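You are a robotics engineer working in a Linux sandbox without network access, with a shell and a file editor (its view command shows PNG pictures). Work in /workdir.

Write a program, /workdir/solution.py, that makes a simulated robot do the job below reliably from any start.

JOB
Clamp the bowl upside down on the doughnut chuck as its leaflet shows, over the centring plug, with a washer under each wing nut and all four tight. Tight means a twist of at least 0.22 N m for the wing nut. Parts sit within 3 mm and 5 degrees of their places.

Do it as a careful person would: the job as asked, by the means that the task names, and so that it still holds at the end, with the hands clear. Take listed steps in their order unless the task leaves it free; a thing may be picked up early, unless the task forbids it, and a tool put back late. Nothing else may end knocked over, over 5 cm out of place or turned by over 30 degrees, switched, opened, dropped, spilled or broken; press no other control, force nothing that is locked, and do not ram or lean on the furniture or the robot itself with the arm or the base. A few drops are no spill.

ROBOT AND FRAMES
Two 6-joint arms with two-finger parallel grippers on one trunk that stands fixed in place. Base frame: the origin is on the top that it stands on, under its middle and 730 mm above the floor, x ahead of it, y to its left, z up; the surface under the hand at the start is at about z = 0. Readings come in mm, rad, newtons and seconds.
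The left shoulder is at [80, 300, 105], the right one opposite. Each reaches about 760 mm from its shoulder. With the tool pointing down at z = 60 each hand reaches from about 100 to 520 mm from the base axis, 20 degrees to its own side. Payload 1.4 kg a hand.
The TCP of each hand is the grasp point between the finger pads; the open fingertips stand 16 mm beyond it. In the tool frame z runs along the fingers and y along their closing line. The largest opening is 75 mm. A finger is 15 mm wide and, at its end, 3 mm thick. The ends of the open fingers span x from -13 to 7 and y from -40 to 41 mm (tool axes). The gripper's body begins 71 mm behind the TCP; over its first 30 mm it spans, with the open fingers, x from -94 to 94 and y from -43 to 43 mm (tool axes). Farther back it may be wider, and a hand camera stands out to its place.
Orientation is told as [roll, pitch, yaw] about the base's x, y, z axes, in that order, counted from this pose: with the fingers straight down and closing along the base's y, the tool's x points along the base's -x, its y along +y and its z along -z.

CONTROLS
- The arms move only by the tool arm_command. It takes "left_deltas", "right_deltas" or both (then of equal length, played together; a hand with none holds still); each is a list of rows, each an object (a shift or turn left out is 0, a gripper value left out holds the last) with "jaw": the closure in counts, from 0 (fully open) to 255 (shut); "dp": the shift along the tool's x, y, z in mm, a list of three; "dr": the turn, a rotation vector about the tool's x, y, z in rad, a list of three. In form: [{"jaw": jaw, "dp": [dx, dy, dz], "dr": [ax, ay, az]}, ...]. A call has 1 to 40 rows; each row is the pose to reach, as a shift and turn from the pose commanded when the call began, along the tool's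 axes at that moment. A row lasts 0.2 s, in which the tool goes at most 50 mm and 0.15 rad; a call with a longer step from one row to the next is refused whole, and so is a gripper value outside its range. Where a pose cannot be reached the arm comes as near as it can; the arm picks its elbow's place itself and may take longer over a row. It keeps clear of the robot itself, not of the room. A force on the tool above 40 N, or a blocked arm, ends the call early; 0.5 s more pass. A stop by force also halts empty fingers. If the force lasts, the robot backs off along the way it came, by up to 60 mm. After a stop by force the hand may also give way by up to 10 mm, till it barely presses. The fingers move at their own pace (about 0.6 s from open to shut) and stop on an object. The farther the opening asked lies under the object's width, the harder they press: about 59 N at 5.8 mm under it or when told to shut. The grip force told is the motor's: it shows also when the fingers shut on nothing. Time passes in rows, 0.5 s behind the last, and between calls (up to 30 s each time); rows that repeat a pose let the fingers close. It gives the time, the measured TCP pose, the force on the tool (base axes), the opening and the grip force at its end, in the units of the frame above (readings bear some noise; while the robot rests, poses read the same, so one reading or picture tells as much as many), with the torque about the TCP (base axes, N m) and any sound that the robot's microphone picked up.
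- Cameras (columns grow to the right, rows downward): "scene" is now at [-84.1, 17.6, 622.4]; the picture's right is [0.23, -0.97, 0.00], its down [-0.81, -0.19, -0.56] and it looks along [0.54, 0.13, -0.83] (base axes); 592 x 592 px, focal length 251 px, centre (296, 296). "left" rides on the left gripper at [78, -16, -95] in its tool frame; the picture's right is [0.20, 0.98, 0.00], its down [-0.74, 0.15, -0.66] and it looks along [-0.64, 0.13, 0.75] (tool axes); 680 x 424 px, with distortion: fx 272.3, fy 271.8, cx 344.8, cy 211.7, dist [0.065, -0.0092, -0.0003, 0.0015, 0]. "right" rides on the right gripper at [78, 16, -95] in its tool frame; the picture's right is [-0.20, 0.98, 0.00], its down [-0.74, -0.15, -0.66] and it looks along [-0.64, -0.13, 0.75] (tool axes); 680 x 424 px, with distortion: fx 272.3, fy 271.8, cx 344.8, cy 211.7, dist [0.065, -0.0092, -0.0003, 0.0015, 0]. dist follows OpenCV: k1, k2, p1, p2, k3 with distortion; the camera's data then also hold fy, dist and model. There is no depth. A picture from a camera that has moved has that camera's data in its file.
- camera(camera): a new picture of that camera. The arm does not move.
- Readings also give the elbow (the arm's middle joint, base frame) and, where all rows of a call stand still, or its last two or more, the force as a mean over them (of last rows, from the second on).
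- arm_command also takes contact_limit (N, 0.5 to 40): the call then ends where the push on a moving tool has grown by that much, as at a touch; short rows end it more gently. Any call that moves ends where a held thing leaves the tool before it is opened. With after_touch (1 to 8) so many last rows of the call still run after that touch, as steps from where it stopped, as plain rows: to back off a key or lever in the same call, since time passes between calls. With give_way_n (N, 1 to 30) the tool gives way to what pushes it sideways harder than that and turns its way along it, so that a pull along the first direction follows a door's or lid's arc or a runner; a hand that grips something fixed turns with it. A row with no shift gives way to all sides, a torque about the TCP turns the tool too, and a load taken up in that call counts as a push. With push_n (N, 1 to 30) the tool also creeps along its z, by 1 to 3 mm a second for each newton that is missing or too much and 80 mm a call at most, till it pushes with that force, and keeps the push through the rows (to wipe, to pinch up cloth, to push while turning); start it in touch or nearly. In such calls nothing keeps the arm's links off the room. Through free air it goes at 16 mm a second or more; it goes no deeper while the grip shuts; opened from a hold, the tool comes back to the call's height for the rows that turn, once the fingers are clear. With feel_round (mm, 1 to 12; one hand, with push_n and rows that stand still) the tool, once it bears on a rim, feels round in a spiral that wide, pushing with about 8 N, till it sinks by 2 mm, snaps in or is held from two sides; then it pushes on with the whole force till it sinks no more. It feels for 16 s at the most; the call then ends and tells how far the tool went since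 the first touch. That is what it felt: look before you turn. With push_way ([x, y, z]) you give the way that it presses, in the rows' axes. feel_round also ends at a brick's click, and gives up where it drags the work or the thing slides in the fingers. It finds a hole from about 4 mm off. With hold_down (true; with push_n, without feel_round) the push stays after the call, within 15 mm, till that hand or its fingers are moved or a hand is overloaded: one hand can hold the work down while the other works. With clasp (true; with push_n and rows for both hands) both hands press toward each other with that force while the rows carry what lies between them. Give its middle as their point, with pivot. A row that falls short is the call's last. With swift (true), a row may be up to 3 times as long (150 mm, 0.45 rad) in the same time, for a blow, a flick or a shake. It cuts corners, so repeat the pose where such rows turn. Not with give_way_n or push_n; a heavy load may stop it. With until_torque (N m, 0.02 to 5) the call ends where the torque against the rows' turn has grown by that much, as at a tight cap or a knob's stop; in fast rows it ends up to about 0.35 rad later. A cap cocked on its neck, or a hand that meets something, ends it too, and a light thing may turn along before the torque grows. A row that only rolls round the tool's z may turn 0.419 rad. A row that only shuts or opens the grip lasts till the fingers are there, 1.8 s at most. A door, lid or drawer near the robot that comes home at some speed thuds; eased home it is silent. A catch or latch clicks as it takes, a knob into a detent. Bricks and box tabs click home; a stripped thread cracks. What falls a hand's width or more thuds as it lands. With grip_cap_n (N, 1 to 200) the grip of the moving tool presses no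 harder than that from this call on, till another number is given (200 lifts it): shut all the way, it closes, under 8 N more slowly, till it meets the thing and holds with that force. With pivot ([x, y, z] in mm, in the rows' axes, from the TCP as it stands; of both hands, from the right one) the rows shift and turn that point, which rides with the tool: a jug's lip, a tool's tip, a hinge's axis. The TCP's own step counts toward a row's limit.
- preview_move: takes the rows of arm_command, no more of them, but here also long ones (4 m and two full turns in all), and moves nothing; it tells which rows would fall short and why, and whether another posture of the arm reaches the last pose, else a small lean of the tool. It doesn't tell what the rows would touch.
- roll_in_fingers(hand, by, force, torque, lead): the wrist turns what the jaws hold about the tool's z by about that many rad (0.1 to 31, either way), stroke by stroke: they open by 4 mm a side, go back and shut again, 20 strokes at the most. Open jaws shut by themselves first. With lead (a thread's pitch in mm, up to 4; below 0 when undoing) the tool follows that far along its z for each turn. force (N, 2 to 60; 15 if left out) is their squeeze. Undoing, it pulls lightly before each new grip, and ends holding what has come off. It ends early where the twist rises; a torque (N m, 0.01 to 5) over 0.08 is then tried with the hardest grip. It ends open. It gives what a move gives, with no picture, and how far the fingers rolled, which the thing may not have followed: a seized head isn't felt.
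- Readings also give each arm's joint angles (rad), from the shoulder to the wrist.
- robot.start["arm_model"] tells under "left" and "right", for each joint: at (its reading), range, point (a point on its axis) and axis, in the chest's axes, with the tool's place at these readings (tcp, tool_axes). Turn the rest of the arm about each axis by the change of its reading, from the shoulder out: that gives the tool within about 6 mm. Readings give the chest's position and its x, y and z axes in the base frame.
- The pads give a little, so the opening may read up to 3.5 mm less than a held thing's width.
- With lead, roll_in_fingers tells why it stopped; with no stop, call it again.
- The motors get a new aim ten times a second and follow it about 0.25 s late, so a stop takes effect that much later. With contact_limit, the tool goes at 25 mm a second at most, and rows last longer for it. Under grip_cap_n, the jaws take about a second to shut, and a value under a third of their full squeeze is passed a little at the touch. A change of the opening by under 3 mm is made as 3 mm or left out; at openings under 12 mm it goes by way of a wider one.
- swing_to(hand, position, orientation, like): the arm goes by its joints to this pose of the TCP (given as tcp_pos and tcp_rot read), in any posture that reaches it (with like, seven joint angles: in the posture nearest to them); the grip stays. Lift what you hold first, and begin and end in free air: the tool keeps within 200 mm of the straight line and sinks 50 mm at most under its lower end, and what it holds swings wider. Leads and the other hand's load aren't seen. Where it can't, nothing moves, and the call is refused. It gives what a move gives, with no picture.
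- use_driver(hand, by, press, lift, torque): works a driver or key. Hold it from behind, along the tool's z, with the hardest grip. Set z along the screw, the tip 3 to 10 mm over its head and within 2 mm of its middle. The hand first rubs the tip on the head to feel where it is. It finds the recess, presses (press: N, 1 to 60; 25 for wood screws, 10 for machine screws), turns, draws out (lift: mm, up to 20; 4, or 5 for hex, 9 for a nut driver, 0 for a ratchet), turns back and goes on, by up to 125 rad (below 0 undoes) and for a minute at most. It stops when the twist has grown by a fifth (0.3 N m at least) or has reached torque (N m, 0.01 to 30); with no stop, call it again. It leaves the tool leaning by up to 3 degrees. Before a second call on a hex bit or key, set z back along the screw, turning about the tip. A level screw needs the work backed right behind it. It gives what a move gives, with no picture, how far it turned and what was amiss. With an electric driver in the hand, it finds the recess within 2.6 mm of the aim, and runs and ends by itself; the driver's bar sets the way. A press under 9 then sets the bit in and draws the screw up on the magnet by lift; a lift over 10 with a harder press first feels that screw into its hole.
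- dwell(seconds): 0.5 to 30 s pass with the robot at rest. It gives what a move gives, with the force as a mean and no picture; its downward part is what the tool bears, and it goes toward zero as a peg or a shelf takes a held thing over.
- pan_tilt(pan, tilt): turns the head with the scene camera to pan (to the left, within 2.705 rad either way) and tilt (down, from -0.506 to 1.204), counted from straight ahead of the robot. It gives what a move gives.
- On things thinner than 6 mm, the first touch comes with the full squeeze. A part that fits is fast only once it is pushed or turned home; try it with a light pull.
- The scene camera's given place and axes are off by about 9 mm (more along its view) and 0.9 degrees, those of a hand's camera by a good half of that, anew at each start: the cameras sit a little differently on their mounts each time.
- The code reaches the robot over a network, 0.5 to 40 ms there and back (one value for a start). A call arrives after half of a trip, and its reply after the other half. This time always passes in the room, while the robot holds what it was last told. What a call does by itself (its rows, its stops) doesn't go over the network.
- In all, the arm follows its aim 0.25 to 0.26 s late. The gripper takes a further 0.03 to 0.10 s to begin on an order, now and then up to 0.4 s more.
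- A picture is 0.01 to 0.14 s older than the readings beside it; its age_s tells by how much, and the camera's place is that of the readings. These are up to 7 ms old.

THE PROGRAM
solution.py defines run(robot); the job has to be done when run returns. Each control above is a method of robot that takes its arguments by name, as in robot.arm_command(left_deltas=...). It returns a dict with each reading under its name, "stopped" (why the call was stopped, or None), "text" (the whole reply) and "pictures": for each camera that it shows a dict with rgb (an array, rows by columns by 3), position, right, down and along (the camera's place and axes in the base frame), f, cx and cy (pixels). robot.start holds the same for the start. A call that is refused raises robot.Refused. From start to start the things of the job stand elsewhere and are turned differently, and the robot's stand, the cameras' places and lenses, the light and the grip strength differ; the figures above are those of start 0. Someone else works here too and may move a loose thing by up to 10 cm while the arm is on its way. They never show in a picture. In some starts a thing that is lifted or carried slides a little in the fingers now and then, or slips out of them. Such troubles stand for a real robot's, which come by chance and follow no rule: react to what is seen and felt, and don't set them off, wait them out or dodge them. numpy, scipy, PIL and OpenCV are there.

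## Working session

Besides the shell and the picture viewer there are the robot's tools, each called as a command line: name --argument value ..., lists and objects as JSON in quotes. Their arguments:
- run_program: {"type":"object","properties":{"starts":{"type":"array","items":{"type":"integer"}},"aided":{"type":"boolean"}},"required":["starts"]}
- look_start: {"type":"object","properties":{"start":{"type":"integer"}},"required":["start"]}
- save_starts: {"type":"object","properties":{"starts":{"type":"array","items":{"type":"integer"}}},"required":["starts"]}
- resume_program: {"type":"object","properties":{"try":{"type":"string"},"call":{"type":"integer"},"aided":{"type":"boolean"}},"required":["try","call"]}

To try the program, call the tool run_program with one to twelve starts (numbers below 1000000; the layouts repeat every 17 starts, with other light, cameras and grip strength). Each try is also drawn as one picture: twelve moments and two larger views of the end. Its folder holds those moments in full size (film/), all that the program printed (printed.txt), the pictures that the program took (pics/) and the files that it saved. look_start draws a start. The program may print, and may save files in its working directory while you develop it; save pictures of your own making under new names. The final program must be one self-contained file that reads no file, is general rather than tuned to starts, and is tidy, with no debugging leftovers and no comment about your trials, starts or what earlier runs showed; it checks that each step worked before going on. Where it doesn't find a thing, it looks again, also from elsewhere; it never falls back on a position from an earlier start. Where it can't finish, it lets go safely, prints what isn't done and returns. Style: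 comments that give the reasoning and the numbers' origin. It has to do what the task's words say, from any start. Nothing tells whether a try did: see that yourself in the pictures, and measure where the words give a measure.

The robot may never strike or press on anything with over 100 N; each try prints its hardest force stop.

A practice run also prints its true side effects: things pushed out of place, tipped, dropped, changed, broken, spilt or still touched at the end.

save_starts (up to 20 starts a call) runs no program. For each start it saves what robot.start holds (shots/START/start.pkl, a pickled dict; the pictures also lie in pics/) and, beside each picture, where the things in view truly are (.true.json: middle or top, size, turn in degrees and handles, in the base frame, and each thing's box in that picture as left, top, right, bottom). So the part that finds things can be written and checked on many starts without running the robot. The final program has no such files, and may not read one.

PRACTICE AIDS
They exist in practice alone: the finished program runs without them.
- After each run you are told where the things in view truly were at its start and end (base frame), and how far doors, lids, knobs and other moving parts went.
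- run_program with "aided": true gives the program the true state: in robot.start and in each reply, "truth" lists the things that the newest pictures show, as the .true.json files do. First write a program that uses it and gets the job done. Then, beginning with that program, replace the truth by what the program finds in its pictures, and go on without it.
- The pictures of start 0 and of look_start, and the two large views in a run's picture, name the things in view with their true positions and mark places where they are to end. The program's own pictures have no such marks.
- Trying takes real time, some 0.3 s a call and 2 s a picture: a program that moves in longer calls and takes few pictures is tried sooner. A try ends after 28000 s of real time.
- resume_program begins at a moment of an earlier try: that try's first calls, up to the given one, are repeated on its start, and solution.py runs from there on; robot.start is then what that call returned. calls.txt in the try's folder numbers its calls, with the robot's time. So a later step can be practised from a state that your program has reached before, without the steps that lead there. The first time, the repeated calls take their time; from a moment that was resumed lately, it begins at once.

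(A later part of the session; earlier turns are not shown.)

```bash
cd /workdir && ls -la && cat kin.py && cat dev.py
```

```text
total 108
drwxr-xr-x  8 agent agent 4096 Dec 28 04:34 .
drwxr-xr-x 22 root  root  4096 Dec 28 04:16 ..
drwxr-xr-x  2 agent agent 4096 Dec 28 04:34 __pycache__
-rw-r--r--  1 agent agent  565 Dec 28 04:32 cal3.pkl
-rw-r--r--  1 agent agent 2863 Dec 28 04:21 dev.py
-rw-r--r--  1 agent agent 2078 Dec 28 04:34 exp.py
-rw-r--r--  1 agent agent 1967 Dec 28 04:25 fitk.py
-rw-r--r--  1 agent agent 3059 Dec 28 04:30 geo.py
-rw-r--r--  1 agent agent 2315 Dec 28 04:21 kin.py
-rw-r--r--  1 agent agent  888 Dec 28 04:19 mont.py
drwxr-xr-x  2 agent agent 4096 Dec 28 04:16 pics
drwxr-xr-x  7 agent agent 4096 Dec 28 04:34 runs
-rw-r--r--  1 agent agent 4845 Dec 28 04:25 sfm.py
-rw-r--r--  1 agent agent 2911 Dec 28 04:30 shapefit.py
drwxr-xr-x 19 agent agent 4096 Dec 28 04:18 shots
-rw-r--r--  1 agent agent 1146 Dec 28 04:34 solution.py
drwxr-xr-x  3 agent agent 4096 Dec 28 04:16 start0
-rw-r--r--  1 agent agent 1059 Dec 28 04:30 t1.py
-rw-r--r--  1 agent agent 2234 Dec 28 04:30 t2.py
-rw-r--r--  1 agent agent 5032 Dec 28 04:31 t3.py
-rw-r--r--  1 agent agent  402 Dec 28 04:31 t4.py
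-rw-r--r--  1 agent agent 2157 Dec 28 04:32 t5.py
-rw-r--r--  1 agent agent 1773 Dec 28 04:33 t6.py
drwxr-xr-x  2 agent agent 4096 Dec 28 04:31 view
import numpy as np
from scipy.spatial.transform import Rotation as Rot
R0=np.diag([-1.,1,-1])
def R_of(rpy): return Rot.from_euler('xyz',rpy).as_matrix()@R0
def rx(a): c,s=np.cos(a),np.sin(a); return np.array([[1,0,0],[0,c,-s],[0,s,c]])
def ry(a): c,s=np.cos(a),np.sin(a); return np.array([[c,0,s],[0,1,0],[-s,0,c]])
def rz(a): c,s=np.cos(a),np.sin(a); return np.array([[c,-s,0],[s,c,0],[0,0,1]])
BASE={'left':np.array([60.,300,105]),'right':np.array([60.,-300,105])}
def canon(h,q):
    q=[q[0],q[1],q[3],q[4],q[5]-np.pi/2,q[6]]
    s=np.array([1,1,1,1,-1,-1.]) if h=='right' else np.array([-1,1,1,1,1,1.])
    return np.array(q)*s
def fk(h,q,frames=False):
    # canonical: q0 about +z, q4 about +x (tool down), q5 about +z (tool down)
    R=rz(q[0]); p1=BASE[h]+R@[20,0,0]
    R1=R@ry(q[1]); p2=p1+R1@[0,0,264]
    R2=R1@ry(q[2]); p3=p2+R2@[-60,0,245]
    R3=R2@ry(q[3]-np.pi); p4=p3+R3@[0,0,-74]
    R4=R3@rx(q[4]); R5=R4@rz(q[5]); p=p4+R5@[-44,0,-166.3]
    if frames: return p,R5@R0,np.array([BASE[h],p1,p2,p3,p4,p4]),np.array([[0,0,1],R[:,1],R[:,1],R[:,1],R3[:,0],R4[:,2]])
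    return p,R5@R0
LF=np.hypot(60,245);AF=np.arctan2(60,245)
def ik(h,p,R):
    W=np.array(p)-R@[44,0,166.3]-BASE[h]
    q0=np.arctan2(W[1],W[0])
    M=rz(-q0)@R@R0
    b,q4,q5=Rot.from_matrix(M).as_euler('YXZ')
    r=np.hypot(W[0],W[1])-20+74*np.sin(b); z=W[2]+74*np.cos(b)
    c=(r*r+z*z-264**2-LF**2)/(2*264*LF)
    if abs(c)>1: return None
    e=np.arccos(c)
    q1=np.arctan2(r,z)-np.arctan2(LF*np.sin(e),264+LF*c)
    q2=e+AF
    return np.array([q0,q1,q2,b+np.pi-q1-q2,q4,q5])
def limits(h):
    lo=np.array([-2.583,-1.536,0.035,-1.536,-1.536,-2.059]);hi=np.array([3.019,2.059,3.054,1.536,1.536,2.059])
    if h=='left': lo[0],hi[0]=-3.019,2.583
    return lo,hi
def margin(h,p,R):
    q=ik(h,p,R)
    if q is None: return -9
    lo,hi=limits(h); return min((q-lo).min(),(hi-q).min(),q[2]-AF-0.1)
def ray(pic,uv):
    import cv2
    K=np.array([[pic['f'],0,pic['cx']],[0,pic.get('fy',pic['f']),pic['cy']],[0,0,1]])
    n=cv2.undistortPoints(np.array(uv,float).reshape(-1,1,2),K,np.array(pic.get('dist',[0,0,0,0,0]),float)).reshape(-1,2)
    return n[:,:1]*np.array(pic['right'])+n[:,1:]*np.array(pic['down'])+np.array(pic['along'])
def onz(pic,uv,z):
    d=ray(pic,uv);o=np.array(pic['position']);return o+d*((z-o[2])/d[:,2:])
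import pickle, numpy as np
from kin import *
class Dev:
    def __init__(s,robot):
        s.robot=robot; s.r=robot.start; s.log=[]; s.n=0
        s.cmd={h:(np.array(s.r[h+'_tcp_pos']),R_of(s.r[h+'_tcp_rot'])) for h in BASE}
    def call(s,name,**k):
        r=getattr(s.robot,name)(**k); s.n+=1
        if 'left_tcp_pos' in r: s.r=r
        rec={a:b for a,b in r.items() if a!='pictures'}
        rec['pics']={c:{a:b for a,b in p.items() if a!='rgb'} for c,p in r.get('pictures',{}).items()}
        s.log.append(dict(n=s.n,name=name,args=k,r=rec,cmd=dict(s.cmd),last={a:b for a,b in s.r.items() if a not in('pictures','truth')}))
        return r
    def save(s): pickle.dump(s.log,open('log.pkl','wb'))
    def q(s,h): return canon(h,s.r[h+'_joint angles'])
    def pose(s,h): return np.array(s.r[h+'_tcp_pos']),R_of(s.r[h+'_tcp_rot'])
    def swing(s,h,p,R):
        s.cmd[h]=(np.array(p,float),R)
        return s.call('swing_to',hand=h,position=[float(v) for v in p],orientation=[float(v) for v in Rot.from_matrix(R@R0).as_euler('xyz')])
    def path(s,h,poses,jaw=None,**k):
        r=None
        for i in range(0,len(poses),40):
            p0,Ra=s.cmd[h]
            rows=[{'dp':[float(v) for v in Ra.T@(p-p0)],'dr':[float(v) for v in Rot.from_matrix(Ra.T@R).as_rotvec()]} for p,R in poses[i:i+40]]
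            if jaw is not None: rows[0]['jaw']=jaw
            s.cmd[h]=poses[i:i+40][-1]
            r=s.call('arm_command',**{h+'_deltas':rows},**k)
            if r['stopped'] or 'out of reach' in r['text']: print('!!',r['stopped'],extra(r)); break
        return r
    def line(s,h,p,R=None,jaw=None,step=35,hold=0,**k):
        p0,Ra=s.cmd[h]; R=Ra if R is None else R; p=np.array(p,float)
        dr=Rot.from_matrix(Ra.T@R).as_rotvec()
        n=int(max(np.linalg.norm(p-p0)/step,np.linalg.norm(dr)/0.12))+1
        return s.path(h,[(p0+(p-p0)*i/n,Ra@Rot.from_rotvec(dr*i/n).as_matrix()) for i in range(1,n+1)]+[(p,R)]*hold,jaw,**k)
    def joint(s,h,q,jaw=None,hold=0,**k):
        q0=ik(h,*s.cmd[h]); n=1
        while True:
            P=[fk(h,q0+(q-q0)*i/n) for i in range(n+1)]
            if all(np.linalg.norm(a[0]-b[0])<40 and Rot.from_matrix(a[1].T@b[1]).magnitude()<0.13 for a,b in zip(P,P[1:])): break
            n+=1
        return s.path(h,P[1:]+[P[-1]]*hold,jaw,**k)
    def pic(s,c): return s.call('camera',camera=c)['pictures'][c]
def extra(r):
    return [l for l in r['text'].split('\n') if not l.startswith(('left_','right_','chest','head','time_s')) and 'joints allow' not in l]
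def tool(yaw,lean,side=0): return rz(np.radians(yaw))@ry(-np.radians(lean))@rx(np.radians(side))@R0
CAMP={'left':np.array([78,-16,-95.]),'right':np.array([78,16,-95.])}
CAMR={'left':np.array([[0.2022,-0.7387,-0.643],[0.9793,0.1524,0.133],[0,-0.6566,0.7543]]),'right':np.array([[-0.2022,-0.7387,-0.643],[0.9793,-0.1524,-0.133],[0,-0.6566,0.7543]])}
```

```bash
cd /workdir && cat geo.py && cat exp.py && cat solution.py && cat t5.py
```

```text
import numpy as np, cv2
from kin import *
def unit(v): v=np.asarray(v,float); return v/np.maximum(np.linalg.norm(v,axis=-1,keepdims=True),1e-12)
def lathe(profile,n,at=(0,0,0)):
    a=np.arange(n)*2*np.pi/n
    V=np.array([[r*np.cos(t),r*np.sin(t),z] for r,z in profile for t in a])+at
    i=np.arange(n);j=(i+1)%n;m=len(profile);F=[]
    for k in range(m):
        l=(k+1)%m
        F+=[np.c_[k*n+i,k*n+j,l*n+j],np.c_[k*n+i,l*n+j,l*n+i]]
    return V,np.vstack(F)
def hull(P):
    from scipy.spatial import ConvexHull
    P=np.array(P,float);H=ConvexHull(P);F=H.simplices.copy()
    flip=np.einsum('ij,ij->i',np.cross(P[F[:,1]]-P[F[:,0]],P[F[:,2]]-P[F[:,0]]),H.equations[:,:3])<0
    F[flip]=F[flip][:,::-1];return P,F
class Shape:
    def __init__(s,*parts):
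        off=np.cumsum([0]+[len(p[0]) for p in parts])
        s.V=np.vstack([p[0] for p in parts]);s.F=np.vstack([p[1]+o for p,o in zip(parts,off)])
        T=s.V[s.F];s.N=unit(np.cross(T[:,1]-T[:,0],T[:,2]-T[:,0]))
        e=np.sort(s.F[:,[0,1,1,2,2,0]].reshape(-1,2),1);o=np.lexsort(e.T)
        s.E=e[o[::2]];s.EF=(o//3).reshape(-1,2)
        s.crease=(s.N[s.EF[:,0]]*s.N[s.EF[:,1]]).sum(1)<0.8
    def contour(s,eye,spacing):
        front=((eye-s.V[s.F[:,0]])*s.N).sum(1)>0
        f=front[s.EF];sil=f[:,0]!=f[:,1];keep=sil|(s.crease&f[:,0])
        E=s.E[keep];a,b=s.V[E[:,0]],s.V[E[:,1]]
        ln=np.linalg.norm(unit(a-eye)-unit(b-eye),axis=1);c=np.cumsum(ln)
        u=np.arange(spacing/2,c[-1],spacing);k=np.searchsorted(c,u);t=1-(c[k]-u)/ln[k]
        return E[k],t,sil[keep][k]
    def occ(s,eye,P,slack=1.0):
        T=s.V[s.F[((eye-s.V[s.F[:,0]])*s.N).sum(1)>0]]-eye
        d=P-eye
        ins=np.ones((len(P),len(T)),bool)
        for k in range(3): ins&=d@np.cross(T[:,k],T[:,(k+1)%3]).T<0
        i,j=np.nonzero(ins);n=np.cross(T[j,1]-T[j,0],T[j,2]-T[j,0])
        t=(n*T[j,0]).sum(1)/(n*d[i]).sum(1)
        out=np.zeros(len(P),bool);out[i[(1-t)*np.linalg.norm(d[i],axis=1)>slack]]=True
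        return out
def project(pic,C,R,P):
    c=(P-C)@R;z=np.maximum(c[:,2],1);x,y=c[:,0]/z,c[:,1]/z
    k1,k2,p1,p2,k3=pic.get('dist',[0]*5);r2=np.minimum(x*x+y*y,3.5);g=1+r2*(k1+r2*(k2+r2*k3))
    return np.c_[pic['f']*(x*g+2*p1*x*y+p2*(r2+2*x*x))+pic['cx'],pic.get('fy',pic['f'])*(y*g+p1*(r2+2*y*y)+2*p2*x*y)+pic['cy']]
def lab(bgr): return cv2.GaussianBlur(cv2.cvtColor(bgr.astype(np.float32)/255,cv2.COLOR_BGR2Lab),(0,0),0.6)*np.float32([1,1.5,1.5])
def edges(img,uv,nrm,R):
    s=np.arange(-R-1,R+1.01,0.5);tg=nrm[:,::-1]*[1,-1];prof=0
    for t in (-1.2,0,1.2):
        q=(uv[:,None]+s[None,:,None]*nrm[:,None]+t*tg[:,None]).astype(np.float32)
        prof=prof+cv2.remap(img,q[...,0],q[...,1],cv2.INTER_CUBIC,borderMode=cv2.BORDER_REPLICATE)/3
    g=np.linalg.norm(prof[:,2:]-prof[:,:-2],axis=2);s=s[1:-1]
    pk=(g[:,1:-1]>g[:,:-2])&(g[:,1:-1]>=g[:,2:])
    sc=np.where(pk,np.sqrt(g[:,1:-1])*np.exp(-0.5*(s[1:-1]/(0.7*R))**2),0);k=sc.argmax(1)+1;i=np.arange(len(uv))
    a,b,c=g[i,k-1],g[i,k],g[i,k+1]
    return s[k]+0.25*(a-c)/np.minimum(a-2*b+c,-1e-6),np.where(sc.max(1)>0,b,0)
from dev import *
from t5 import tool_true,cam_true,qread,tau
np.set_printoptions(precision=2,suppress=True,linewidth=170)
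CAL=pickle.load(open('/workdir/cal3.pkl','rb'))
BAND=np.array([4,7,8,6,6,8])*1e-3
def jaw(w): return int(np.clip(round(255*(1-w/75)),0,255))
class Exp(Dev):
    def __init__(s,robot,resume=None):
        Dev.__init__(s,robot); s.lag={h:np.zeros(6) for h in BASE}
        if resume: s.cmd=dict(pickle.load(open(f'/workdir/runs/{resume[0]}/log.pkl','rb'))[resume[1]-1]['cmd'])
    def qr(s,h): return qread(h,s.r)
    def true(s,h):
        q=s.qr(h);p,R=tool_true(h,CAL[h],q,ik(h,*s.cmd[h])-q);return p-CAL[h][17:20],R
    def qfor(s,h,p,R):
        qt=ik(h,np.array(p)+CAL[h][17:20],R);x=CAL[h]
        return qt-x[:6]-tau(h,qt)*np.r_[0,x[12:16],0]
    def go(s,h,p,R,straight=True,step=30,**k):
        q=s.qfor(h,p,R);d=q-s.qr(h);qc=q+BAND*np.clip(d/0.01,-1,1)
        if straight: return s.line(h,*fk(h,qc),step=step,**k)
        return s.joint(h,qc,**k)
    def settle(s,h,p,R,tol=0.5,n=8,v=True):
        qt=s.qfor(h,p,R);pt=fk(h,qt)[0];hist=[]
        for i in range(n+1):
            q=s.qr(h);e=qt-q;err=np.linalg.norm(fk(h,q)[0]-pt);hist.append(err)
            if err<tol or i==n: break
            lag=ik(h,*s.cmd[h])-q;sg=np.sign(e)
            lever=np.array([350,400,300,240,170,50]);need=np.abs(e)*lever>tol*0.5
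            new=np.where(need,e*0.8+sg*np.maximum(lag*sg,0.5*BAND),lag*0.7)
            s.joint(h,q+new)
        if v: print('settle',np.array(hist))
    def grip(s,h,w,cap=None,hold=3):
        k={'grip_cap_n':cap} if cap else {}
        r=s.line(h,s.cmd[h][0],jaw=jaw(w),hold=hold,**k);print('grip',w,r[h+'_gripper_width'],r[h+'_finger_force'],extra(r))
    def st(s,h,tag=''):
        p,R=s.true(h);print(s.n,tag,p,np.degrees(Rot.from_matrix(R@R0).as_euler('xyz')),'F',s.r[h+'_wrist_force'],'M',s.r[h+'_moment'],'w',s.r[h+'_gripper_width'],extra(s.r))
    def nuts(s,r=None):
        r=r or s.r
        print('   ',[(t['centre'],t['yaw'],t['tilt']) for t in r.get('truth',[]) if t['name']=='wing nut' and t['centre'][1]<60])
import sys; sys.path.insert(0,'/workdir')
from exp import *
def run(robot):
    d=Exp(robot)
    d.swing('right',[300,-330,160],tool(0,15)); d.swing('left',[380,290,130],tool(0,15))
    h='left'; R=tool(-7,0); z=9+16.3
    d.go(h,[394,245,60],R,jaw=jaw(52)); d.settle(h,[394,245,45],R); d.pic(h)
    d.go(h,[394,245,z],R); d.settle(h,[394,245,z],R); d.pic(h); d.grip(h,0,cap=20,hold=6); d.st(h)
    d.go(h,[394,245,80],R); d.pic(h)
    R=tool(-20,0); d.go(h,[310,30,60],R); d.go(h,[310,30,z+1],R); d.settle(h,[310,30,z],R); d.grip(h,52); d.go(h,[310,30,90],R); d.nuts(d.call('camera',camera=h))
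    d.go(h,[300,280,130],tool(0,10))
    h='right'; d.go(h,[280,-100,160],tool(10,5),jaw=jaw(52)); d.go(h,[310,30,150],R); d.go(h,[310,30,50],R); d.settle(h,[310,30,45],R); d.pic(h)
    d.go(h,[310,30,z],R); d.settle(h,[310,30,z],R); d.pic(h); d.grip(h,0,cap=20,hold=6); d.st(h)
    d.go(h,[310,30,145],R); d.pic(h)
    S=np.array([355.1-56.57,-135.5+56.57,102]); R=tool(43+90,0)
    d.go(h,S+[0,0,z+12],R); d.settle(h,S+[0,0,z+8],R); d.pic(h); d.go(h,S+[0,0,z+2],R); d.settle(h,S+[0,0,z+2],R); d.nuts(d.call('camera',camera=h)); d.st(h)
    d.save()
from shapefit import *
from dev import CAMP,CAMR
from scipy.optimize import least_squares
def tau(h,q):
    p,R,P,A=fk(h,q,True)
    ms=[(1.2,(P[1]+P[2])/2,1),(1.0,(P[2]+P[3])/2,2),(0.4,(P[3]+P[4])/2,3),(0.35,P[4]+R[:,2]*15,4),(0.7,p+R@[-40,0,-90],5)]
    return np.array([sum(A[j]@np.cross(c-P[j],[0,0,-9.81e-3*m]) for m,c,l in ms if l>=j) for j in range(6)])
def tool_true(h,x,q,lag=0): return fk(h,q+x[:6]+tau(h,q)*np.r_[0,x[12:16],0]+np.clip(lag/0.003,-1,1)*np.r_[x[16],0,0,0,0,0])
def cam_true(h,x,q,lag=0):
    a,R=tool_true(h,x,q,lag);return a+R@(CAMP[h]+x[6:9]),R@Rot.from_rotvec(x[9:12]).as_matrix()@Rot.from_matrix(CAMR[h]).as_matrix()
def qread(h,r): return ik(h,np.array(r[h+'_tcp_pos']),R_of(r[h+'_tcp_rot']))
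if __name__=='__main__':
  cal={}
  for h,run in (('right','runs/004_start3'),('left','runs/005_start3')):
    par,cams=pickle.load(open(f'{run}/shape.pkl','rb'))
    L=[e for e in pickle.load(open(f'{run}/log.pkl','rb')) if e['name']=='camera' and e['args']['camera']==h][:len(cams)]
    if h=='right':
        a=np.array([par['px'],par['py'],par['pz']]);b=np.array([par['bx'],par['by'],par['pz']]);A=np.array([198,-36,0]);B=np.array([306,-425,0])
        G=rz(np.arctan2(*(B-A)[1::-1])-np.arctan2(*(b-a)[1::-1]));s=0.996
        f=lambda P:(A+B)/2+s*G@(P-(a+b)/2)
        cams=[(f(C),G@R) for C,R in cams];print('chuck',f(np.array([par['cx'],par['cy'],par['ctop']])),np.degrees(par['cyaw']+np.arctan2(G[1,0],G[0,0])),f(a),f(b))
    Q=[qread(h,e['last']) for e in L];lag=[ik(h,*e['cmd'][h])-q for e,q in zip(L,Q)]
    sig=np.r_[[.04]*6,[3]*3,[.006]*3,.001,.001,.01,.01,.003,[2,2,.5,.003,.003,.005]]
    def res(x):
        o=[];G=Rot.from_rotvec(x[20:23]).as_matrix();c0=np.array([350,-100,0])
        for q,l,(C,R) in zip(Q,lag,cams):
            c,r=cam_true(h,x,q,l);o.append(np.r_[c-(c0+G@(C-c0)+x[17:20]),Rot.from_matrix(r@(G@R).T).as_rotvec()*250]/0.5)
        return np.r_[np.concatenate(o),x/sig]
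    r=least_squares(res,np.zeros(23),x_scale=sig);x=r.x;cal[h]=x
    print(h,np.degrees(x[:6]),x[6:9],np.degrees(x[9:17]),x[17:20],np.degrees(x[20:]),r.fun[:-23].reshape(-1,6).std(0)*.5)
  pickle.dump(cal,open('cal3.pkl','wb'))
```

```bash
cd /workdir && cat t3.py && cat shapefit.py && cat mont.py && ls runs/* && cat runs/006_start3/printed.txt | head -60 && cat shots/3/pics/*scene*.true.json | head -c 3000
```

```text
from shapefit import *
from dev import CAMP,CAMR
import glob
from scipy.optimize import least_squares
h='left';run='runs/005_start3'
F=sorted(glob.glob(f'{run}/pics/*_{h}.png'))[1:]
L=[e for e in pickle.load(open(f'{run}/log.pkl','rb')) if e['name']=='camera' and e['args']['camera']==h]
ims=[cv2.imread(f) for f in F];P=[e['r']['pics'][h] for e in L]
Q=np.array([canon(h,e['last'][h+'_joint angles']) for e in L]);Qc=np.array([ik(h,*e['cmd'][h]) for e in L])
Q=np.array([ik(h,np.array(e['last'][h+'_tcp_pos']),R_of(e['last'][h+'_tcp_rot'])) for e in L])
def tau(q):
    p,R,P,A=fk(h,q,True)
    ms=[(1.2,(P[1]+P[2])/2,1),(1.0,(P[2]+P[3])/2,2),(0.4,(P[3]+P[4])/2,3),(0.35,P[4]+R[:,2]*15,4),(0.7,p+R@[-40,0,-90],5)]
    return np.array([sum(A[j]@np.cross(c-P[j],[0,0,-9.81e-3*m]) for m,c,l in ms if l>=j) for j in range(6)])
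T=np.array([tau(q) for q in Q])
par={};sig={}
def add(s,**k): par.update({a:float(b) for a,b in k.items()});sig.update({a:s for a in k})
add(.04,**{f'o{j}':0 for j in range(6)});add(4,mx=0,my=0,mz=0);add(.007,mrx=0,mry=0,mrz=0);add(.001,f1=0,f2=0);add(.01,f3=0.007,f4=0.007);add(.003,l0=0)
def poses(p):
    o=[]
    for q,t,qc in zip(Q,T,Qc):
        a,R=fk(h,q+[p[f'o{j}'] for j in range(6)]+t*[0,p['f1'],p['f2'],p['f3'],p['f4'],0]+np.sign(qc-q)*[p['l0'],0,0,0,0,0])
        o.append((a+R@(CAMP[h]+[p['mx'],p['my'],p['mz']]),R@Rot.from_rotvec([p['mrx'],p['mry'],p['mrz']]).as_matrix()@Rot.from_matrix(CAMR[h]).as_matrix()))
    return o
A=[394,245,10];W=[305,210,22]
obs=[(0,111,121,A),(6,152,129,A),(7,121,143,A),(13,103,125,A),(14,132,138,A),(20,147,128,A),(3,136,144,W),(10,122,103,W),(17,118,125,W),(2,146,160,[503,76,7]),(9,151,122,[503,76,7]),(16,136,120,[503,76,7]),(1,143,148,[215,172,7]),(12,140,145,[215,172,7])]
names=list(par);s=np.array([sig[k] for k in names]);x0=np.array([par[k] for k in names])
def res(x):
    B=poses(dict(zip(names,x0+x*s)))
    return np.r_[np.concatenate([(project(P[k+8],*B[k+8],np.array([X]))[0]-[429-u/1.6,184-v/1.6])/(1 if X[2]!=7 else 5) for k,u,v,X in obs]),x]
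r=least_squares(res,np.zeros(len(s)));print(r.fun[:28]);par.update(zip(names,x0+r.x*s))
m=np.zeros((424,680),np.uint8)
cv2.fillPoly(m,[np.array([(260,160),(266,165),(240,300),(222,395),(340,398),(345,362),(407,368),(410,215),(425,188),(440,200),(500,275),(552,328),(598,412),(598,424),(100,424),(55,335),(90,295),(170,245),(238,190)])],1)
m=cv2.dilate(m,np.ones((7,7)))
add(.3,bx=331,by=235);add(.005,byaw=np.radians(-95));add(2,bth=6,woff=24,wz=18,wt=2,wR=11.5,wr=4.5,pegr=3,pegz=22,shr=7,wsp=56,rin=45,rhole=5,rR=80,rth=12);add(.3,bL=110,bW=46)
add(2,rx=603,ry=261,rz=17,rout=95);add(.1,ryaw=np.radians(-151+45),rtx=.12,rty=-0.02)
add(1,nb=7.5,nt=6.3,nh=10,ni=4,ww=1.3)
wing=[(6.5,1),(11,2.5),(16,7),(19,12),(19.5,16),(17.5,19.3),(14,19.8),(10,17),(6.5,11)]
for i,(a,b) in enumerate(wing): add(1,**{f'wx{i}':a,f'wz{i}':b})
nuts=[([394,245,10],-97,0),([217,177,6],155,96),([503,81,6],-175,96)]
for i,(c,y,t) in enumerate(nuts):
    add(1,**{f'n{i}x':c[0],f'n{i}y':c[1]});add(.5,**{f'n{i}z':c[2]});add(.03,**{f'n{i}yaw':np.radians(y)});add(.02 if i else 0,**{f'n{i}t':np.radians(t)});add(.1 if i else 0,**{f'n{i}r':0})
sign=-1
def nut(p):
    parts=[lathe([(p['ni'],0),(p['nb'],0),(p['nt'],p['nh']),(p['ni'],p['nh'])],20)]
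    n=len(wing)
    for s in (1,-1):
        V=np.array([[s*p[f'wx{i}'],y*s*p['ww'],p[f'wz{i}']] for y in (-1,1) for i in range(n)])
        Fc=[[0,i,i+1] for i in range(1,n-1)]+[[n,n+i+1,n+i] for i in range(1,n-1)]+sum([[[i,n+i,n+(i+1)%n],[i,n+(i+1)%n,(i+1)%n]] for i in range(n)],[])
        parts.append((V,np.array(Fc)))
    return [(V-[0,0,10],F) for V,F in parts]
BOX=hull([[a,b,c] for a in(-1,1) for b in(-1,1) for c in (0,1)])
def build(p):
    Rb=rz(p['byaw']);c=np.array([p['bx'],p['by'],0])
    parts=[(BOX[0]*[p['bL'],p['bW'],p['bth']],BOX[1])];w=[]
    for k in range(4):
        at=np.array([(k-1.5)*p['wsp'],-p['woff'],0])
        parts.append(lathe([(.01,p['bth']),(p['shr'],p['bth']),(p['shr'],p['wz']),(p['pegr'],p['wz']),(p['pegr'],p['pegz']),(.01,p['pegz'])],16,at))
        w.append(lathe([(p['wr'],p['wz']),(p['wR'],p['wz']),(p['wR'],p['wz']+p['wt']),(p['wr'],p['wz']+p['wt'])],32,at))
    S=[Shape(*[moved(a,Rb,c) for a in parts]),Shape(*[moved(a,Rb,c) for a in w])]
    for i in range(3): S.append(Shape(*[moved(a,rz(p[f'n{i}yaw'])@rx(p[f'n{i}t'])@ry(p[f'n{i}r']),[p[f'n{i}{k}'] for k in 'xyz']) for a in nut(p)]))
    t=p['rth']/2
    parts=[lathe([(p['rin'],-t),(p['rout'],-t),(p['rout'],t),(p['rin'],t)],72)]+[lathe([(p['rhole'],t),(p['rhole']+.01,t),(p['rhole']+.01,t+.01),(p['rhole'],t+.01)],16,rz(k*np.pi/2)@[p['rR'],0,0]) for k in range(4)]
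    S.append(Shape(*[moved(a,Rot.from_rotvec([p['rtx'],p['rty'],0]).as_matrix()@rz(p['ryaw']),[p['rx'],p['ry'],p['rz']]) for a in parts]))
    return S
if __name__=='__main__':
    N=29;Q=Q[:N]
    par,cams=shapefit(build,par,{k:(v if k[0] in 'omflb' else 0) for k,v in sig.items()},P[:N],ims[:N],poses,lambda i:m,[10,6],camsig=(0.002,0.5),out='f',minpx=2.5)
    pickle.dump(par,open('/tmp/par.pkl','wb'))
from geo import *
import pickle
np.set_printoptions(precision=2,suppress=True,linewidth=170)
def shapefit(build,par,sig,pics,ims,poses,mask,sched,camsig=(0.002,0.5),out=None,cams=True,minpx=3):
    """build(par)->list of (Shape in world); cameras get individual corrections"""
    names=[k for k in par if sig.get(k,0)>0];p0=dict(par);n=len(pics);m=len(names)
    base=poses if callable(poses) else (lambda p:poses)
    dc=np.zeros((n,6));L=[lab(i) for i in ims]
    def cam(p,i,d,B=None):
        C,R=(B or base(p))[i];return C+d[3:],Rot.from_rotvec(d[:3]).as_matrix()@R
    for R_ in sched:
        S=build(par);B=base(par);Sd=[];Bd=[]
        for k in names:
            q=dict(par);q[k]+=sig[k]*1e-3;Sd.append(build(q));Bd.append(base(q))
        H=np.zeros((m+6*n,m+6*n));g=np.zeros(m+6*n);vis=[];allr=[]
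        for i in range(n):
            C,R=cam(par,i,dc[i],B);v=ims[i].copy();v=cv2.resize(v,None,fx=3,fy=3,interpolation=cv2.INTER_CUBIC)
            for o,s in enumerate(S):
                E,t,sil=s.contour(C,minpx/272);pt=lambda s:s.V[E[:,0]]*(1-t[:,None])+s.V[E[:,1]]*t[:,None]
                P=pt(s);uv=project(pics[i],C,R,P);c=(P-C)@R
                ok=(c[:,2]>20)&(uv[:,0]>3)&(uv[:,0]<676)&(uv[:,1]>3)&(uv[:,1]<420)
                ok[ok]&=mask(i)[uv[ok,1].astype(int),uv[ok,0].astype(int)]==0
                if ok.sum()<5: continue
                for s2 in S: ok[ok]&=~s2.occ(C,P[ok]+unit(C-P[ok])*0.5)
                if ok.sum()<5: continue
                E,t,P,uv,sil=E[ok],t[ok],P[ok],uv[ok],sil[ok]
                tg=unit(project(pics[i],C,R,P+unit(s.V[E[:,1]]-s.V[E[:,0]])*0.1)-uv);nr=tg[:,::-1]*[1,-1]
                r,st=edges(L[i],uv,nr,R_)
                w=np.clip((st-0.8)/3,0,1)/(1+(r/(0.2*R_))**2)/0.5**2*np.where(sil,1,0.3);allr.append(r[st>2])
                J=np.zeros((len(r),m+6*n))
                for k in range(m): J[:,k]=((project(pics[i],*cam(par,i,dc[i],Bd[k]),pt(Sd[k][o]))-uv)*nr).sum(1)/1e-3
                for k in range(6):
                    d=dc[i].copy();d[k]+=camsig[k//3]*1e-3;J[:,m+6*i+k]=((project(pics[i],*cam(par,i,d,B),P)-uv)*nr).sum(1)/1e-3
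                H+=J.T@(J*w[:,None]);g+=J.T@(w*r)
                for a in uv: cv2.circle(v,tuple(((a+0.5)*3-0.5).round().astype(int).tolist()),1,(0,255,0),-1)
            vis.append(v)
        cs=np.repeat(camsig,3);e=np.r_[[(par[k]-p0[k])/sig[k] for k in names],(dc/cs).ravel()]
        Hi=np.linalg.inv(H+np.eye(len(g)));x=Hi@(g-e)
        for k,nm in enumerate(names): par[nm]+=x[k]*sig[nm]
        dc+=x[m:].reshape(n,6)*cs
        print(R_,'med',np.median(np.abs(np.concatenate(allr))).round(3),end='; ')
    print('\n',' '.join('%s=%.3f(%.2f)'%(k,par[k],sig[k]*Hi[j,j]**.5) for j,k in enumerate(names)))
    if out:
        for i,v in enumerate(vis): cv2.imwrite(f'view/{out}{i:02d}.png',v)
    return par,[cam(par,i,dc[i]) for i in range(n)]
def moved(part,R,p): return part[0]@R.T+p,part[1]
import sys,cv2,numpy as np
# usage: mont.py out cols scale rot files...   (file may be path:x0,y0,x1,y1)
out,cols,sc,rot=sys.argv[1],int(sys.argv[2]),float(sys.argv[3]),int(sys.argv[4])
ims=[]
for f in sys.argv[5:]:
    c=None
    if ':' in f: f,c=f.split(':'); c=[int(v) for v in c.split(',')]
    im=cv2.imread(f)
    if c: im=im[c[1]:c[3],c[0]:c[2]]
    if rot and 'scene' not in f: im=im[::-1,::-1]
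    im=cv2.resize(np.ascontiguousarray(im),None,fx=sc,fy=sc,interpolation=cv2.INTER_CUBIC if sc>1 else cv2.INTER_AREA)
    cv2.putText(im,f.split('/')[-1][:-4],(3,12),0,0.42,(0,255,255),1)
    ims.append(im)
H=max(i.shape[0] for i in ims);W=max(i.shape[1] for i in ims)
ims=[cv2.copyMakeBorder(i,0,H-i.shape[0],0,W-i.shape[1],0) for i in ims]
while len(ims)%cols: ims.append(np.zeros_like(ims[0]))
cv2.imwrite(out,np.vstack([np.hstack(ims[i:i+cols]) for i in range(0,len(ims),cols)]))
runs/002_start3:
pics

runs/003_start3:
calls.txt
film
film.png
pics
printed.txt
solution.py

runs/004_start3:
calls.txt
film
film.png
log.pkl
pics
poses_right.pkl
printed.txt
sfm_right.pkl
shape.pkl
solution.py

runs/005_start3:
calls.txt
film
film.png
log.pkl
pics
printed.txt
sfm_left.pkl
shape.pkl
solution.py

runs/006_start3:
calls.txt
film
film.png
log.pkl
pics
printed.txt
solution.py
settle [18.34  2.17  1.8   1.79  1.42  1.57  1.47  2.41  1.41]
settle [0.99 1.58 0.74 0.42]
grip 0 37.8 17.6 []
18  [396.13 244.87  25.3 ] [ 0.04 -0.38 -6.94] F [-1.1, -0.7, 0.5] M [0.0, 0.0, 0.01] w 37.8 []
settle [1.21 1.06 1.18 0.94 0.92 1.63 1.14 1.07 1.49]
grip 52 51.9 0.1 []
    [([308.0, 30.0, 10.0], -110.0, 0)]
!! None ['right hand out of reach, approached as far as the arm can: row 3 (row 3: joint 4 at its end (1 is at the shoulder); short by 6.0 mm and 0.017 rad)']
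settle [58.33 28.2  13.34 11.64  3.36 12.66 41.8  18.4  18.63]
!! stopped in row 5 (right hand): the force on the tool passed its limit at 40 N (the readings are from after the stop); the commanded pose is now the measured one ['stops so far: 1, the hardest at 40 N', 'stopped in row 5 (right hand): the force on the tool passed its limit at 40 N (the readings are from after the stop); the commanded pose is now the measured one']
settle [ 35.91  30.03  22.06  21.79 109.96  37.12  15.02  22.94  87.15]
grip 0 0.0 2.5 ['stops so far: 1, the hardest at 40 N']
57  [313.52  20.03 112.94] [ 17.16  -4.54 -17.79] F [1.9, 2.6, 1.7] M [-0.03, -0.02, 0.01] w 0.0 ['stops so far: 1, the hardest at 40 N']
settle [78.13 23.14 36.41 62.66 16.68 38.37 59.4  18.04 37.43]
settle [71.57 20.42 36.64 59.76 17.49 39.27 59.13 18.82 39.4 ]
    [([309.0, 36.0, 10.0], -105.0, 0)]
79  [337.96 -83.04 130.57] [  0.14   0.68 145.96] F [-4.5, -2.9, -2.9] M [0.02, -0.02, -0.05] w 0.0 ['stops so far: 1, the hardest at 40 N']
{"time_s": 0.0, "things": [{"name": "centring plug", "centre": [198.0, -36.0, 13.0], "size": [107.0, 107.0, 25.0], "yaw": -139.0, "tilt": 0, "foot_top_z": [0.0, 25.0], "box": [270, 314, 309, 350]}, {"name": "turned bowl", "centre": [306.0, -425.0, 28.0], "size": [123.0, 123.0, 56.0], "yaw": -10.0, "tilt": 0, "foot_top_z": [0.0, 56.0], "box": [389, 266, 413, 300]}, {"name": "plywood clamp ring", "centre": [603.0, 261.0, 17.0], "size": [190.0, 190.0, 12.0], "yaw": -151.0, "tilt": 7, "foot_top_z": [-2.0, 36.0], "box": [162, 217, 220, 255]}, {"name": "steel washer", "centre": [314.0, 321.0, 19.0], "size": [23.0, 23.0, 2.0], "yaw": -95.0, "tilt": 0, "foot_top_z": [18.0, 21.0], "box": [156, 303, 165, 311]}, {"name": "steel washer", "centre": [310.0, 265.0, 19.0], "size": [23.0, 23.0, 2.0], "yaw":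 -95.0, "tilt": 0, "foot_top_z": [18.0, 21.0], "box": [176, 303, 185, 310]}, {"name": "steel washer", "centre": [305.0, 210.0, 19.0], "size": [23.0, 23.0, 2.0], "yaw": -95.0, "tilt": 0, "foot_top_z": [18.0, 21.0], "box": [196, 302, 204, 309]}, {"name": "steel washer", "centre": [300.0, 154.0, 19.0], "size": [23.0, 23.0, 2.0], "yaw": -95.0, "tilt": 0, "foot_top_z": [18.0, 21.0], "box": [215, 301, 224, 308]}, {"name": "wing nut", "centre": [217.0, 177.0, 6.0], "size": [39.0, 15.0, 20.0], "yaw": 155.0, "tilt": 96, "foot_top_z": [-2.0, 15.0], "box": [205, 327, 216, 340]}, {"name": "wing nut", "centre": [503.0, 81.0, 6.0], "size": [39.0, 15.0, 20.0], "yaw": -175.0, "tilt": 96, "foot_top_z": [-2.0, 15.0], "box": [241, 249, 248, 258]}, {"name": "wing nut", "centre": [356.0, 335.0, 14.0], "size": [39.0, 15.0, 20.0], "yaw": 65.0, "tilt": 115, "foot_top_z": [3.0, 25.0], "box": [153, 293, 166, 301]}, {"name": "wing nut", "centre": [394.0, 245.0, 10.0], "size": [39.0, 15.0, 20.0], "yaw": -97.0, "tilt": 0, "foot_top_z": [0.0, 20.0], "box": [184, 281, 197, 288]}, {"name": "long peg board", "centre": [331.0, 235.0, 11.0], "size": [220.0, 92.0, 22.0], "yaw": -95.0, "tilt": 0, "foot_top_z": [0.0, 22.0], "box": [151, 287, 232, 317]}, {"name": "chuck leaflet", "centre": [608.0, -266.0, 133.0], "size": [420.0, 193.0, 265.0], "yaw": -91.0, "tilt": 0, "foot_top_z": [0.0, 265.0], "box": [276, 139, 410, 247]}, {"name": "ring rest", "centre": [584.0, 328.0, 8.0], "size": [170.0, 82.0, 16.0], "yaw": -121.0, "tilt": 0, "foot_top_z": [0.0, 16.0], "box": [146, 234, 198, 260]}, {"name": "turned spindle", "centre": [413.0, -700.0, 21.0], "size": [18.0, 18.0, 177.0], "yaw": -90.0, "tilt": 90, "foot_top_z": [12.0, 30.0], "box": [474, 241, 495, 268]}, {"name": "acorn finial", "centre": [267.0, -686.0, 13.0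], "size": [21.0, 21.0, 25.0], "yaw": -90.0, "tilt": 0, "foot_top_z": [0.0, 25.0], "box": [492, 279, 503, 289]}]}
```

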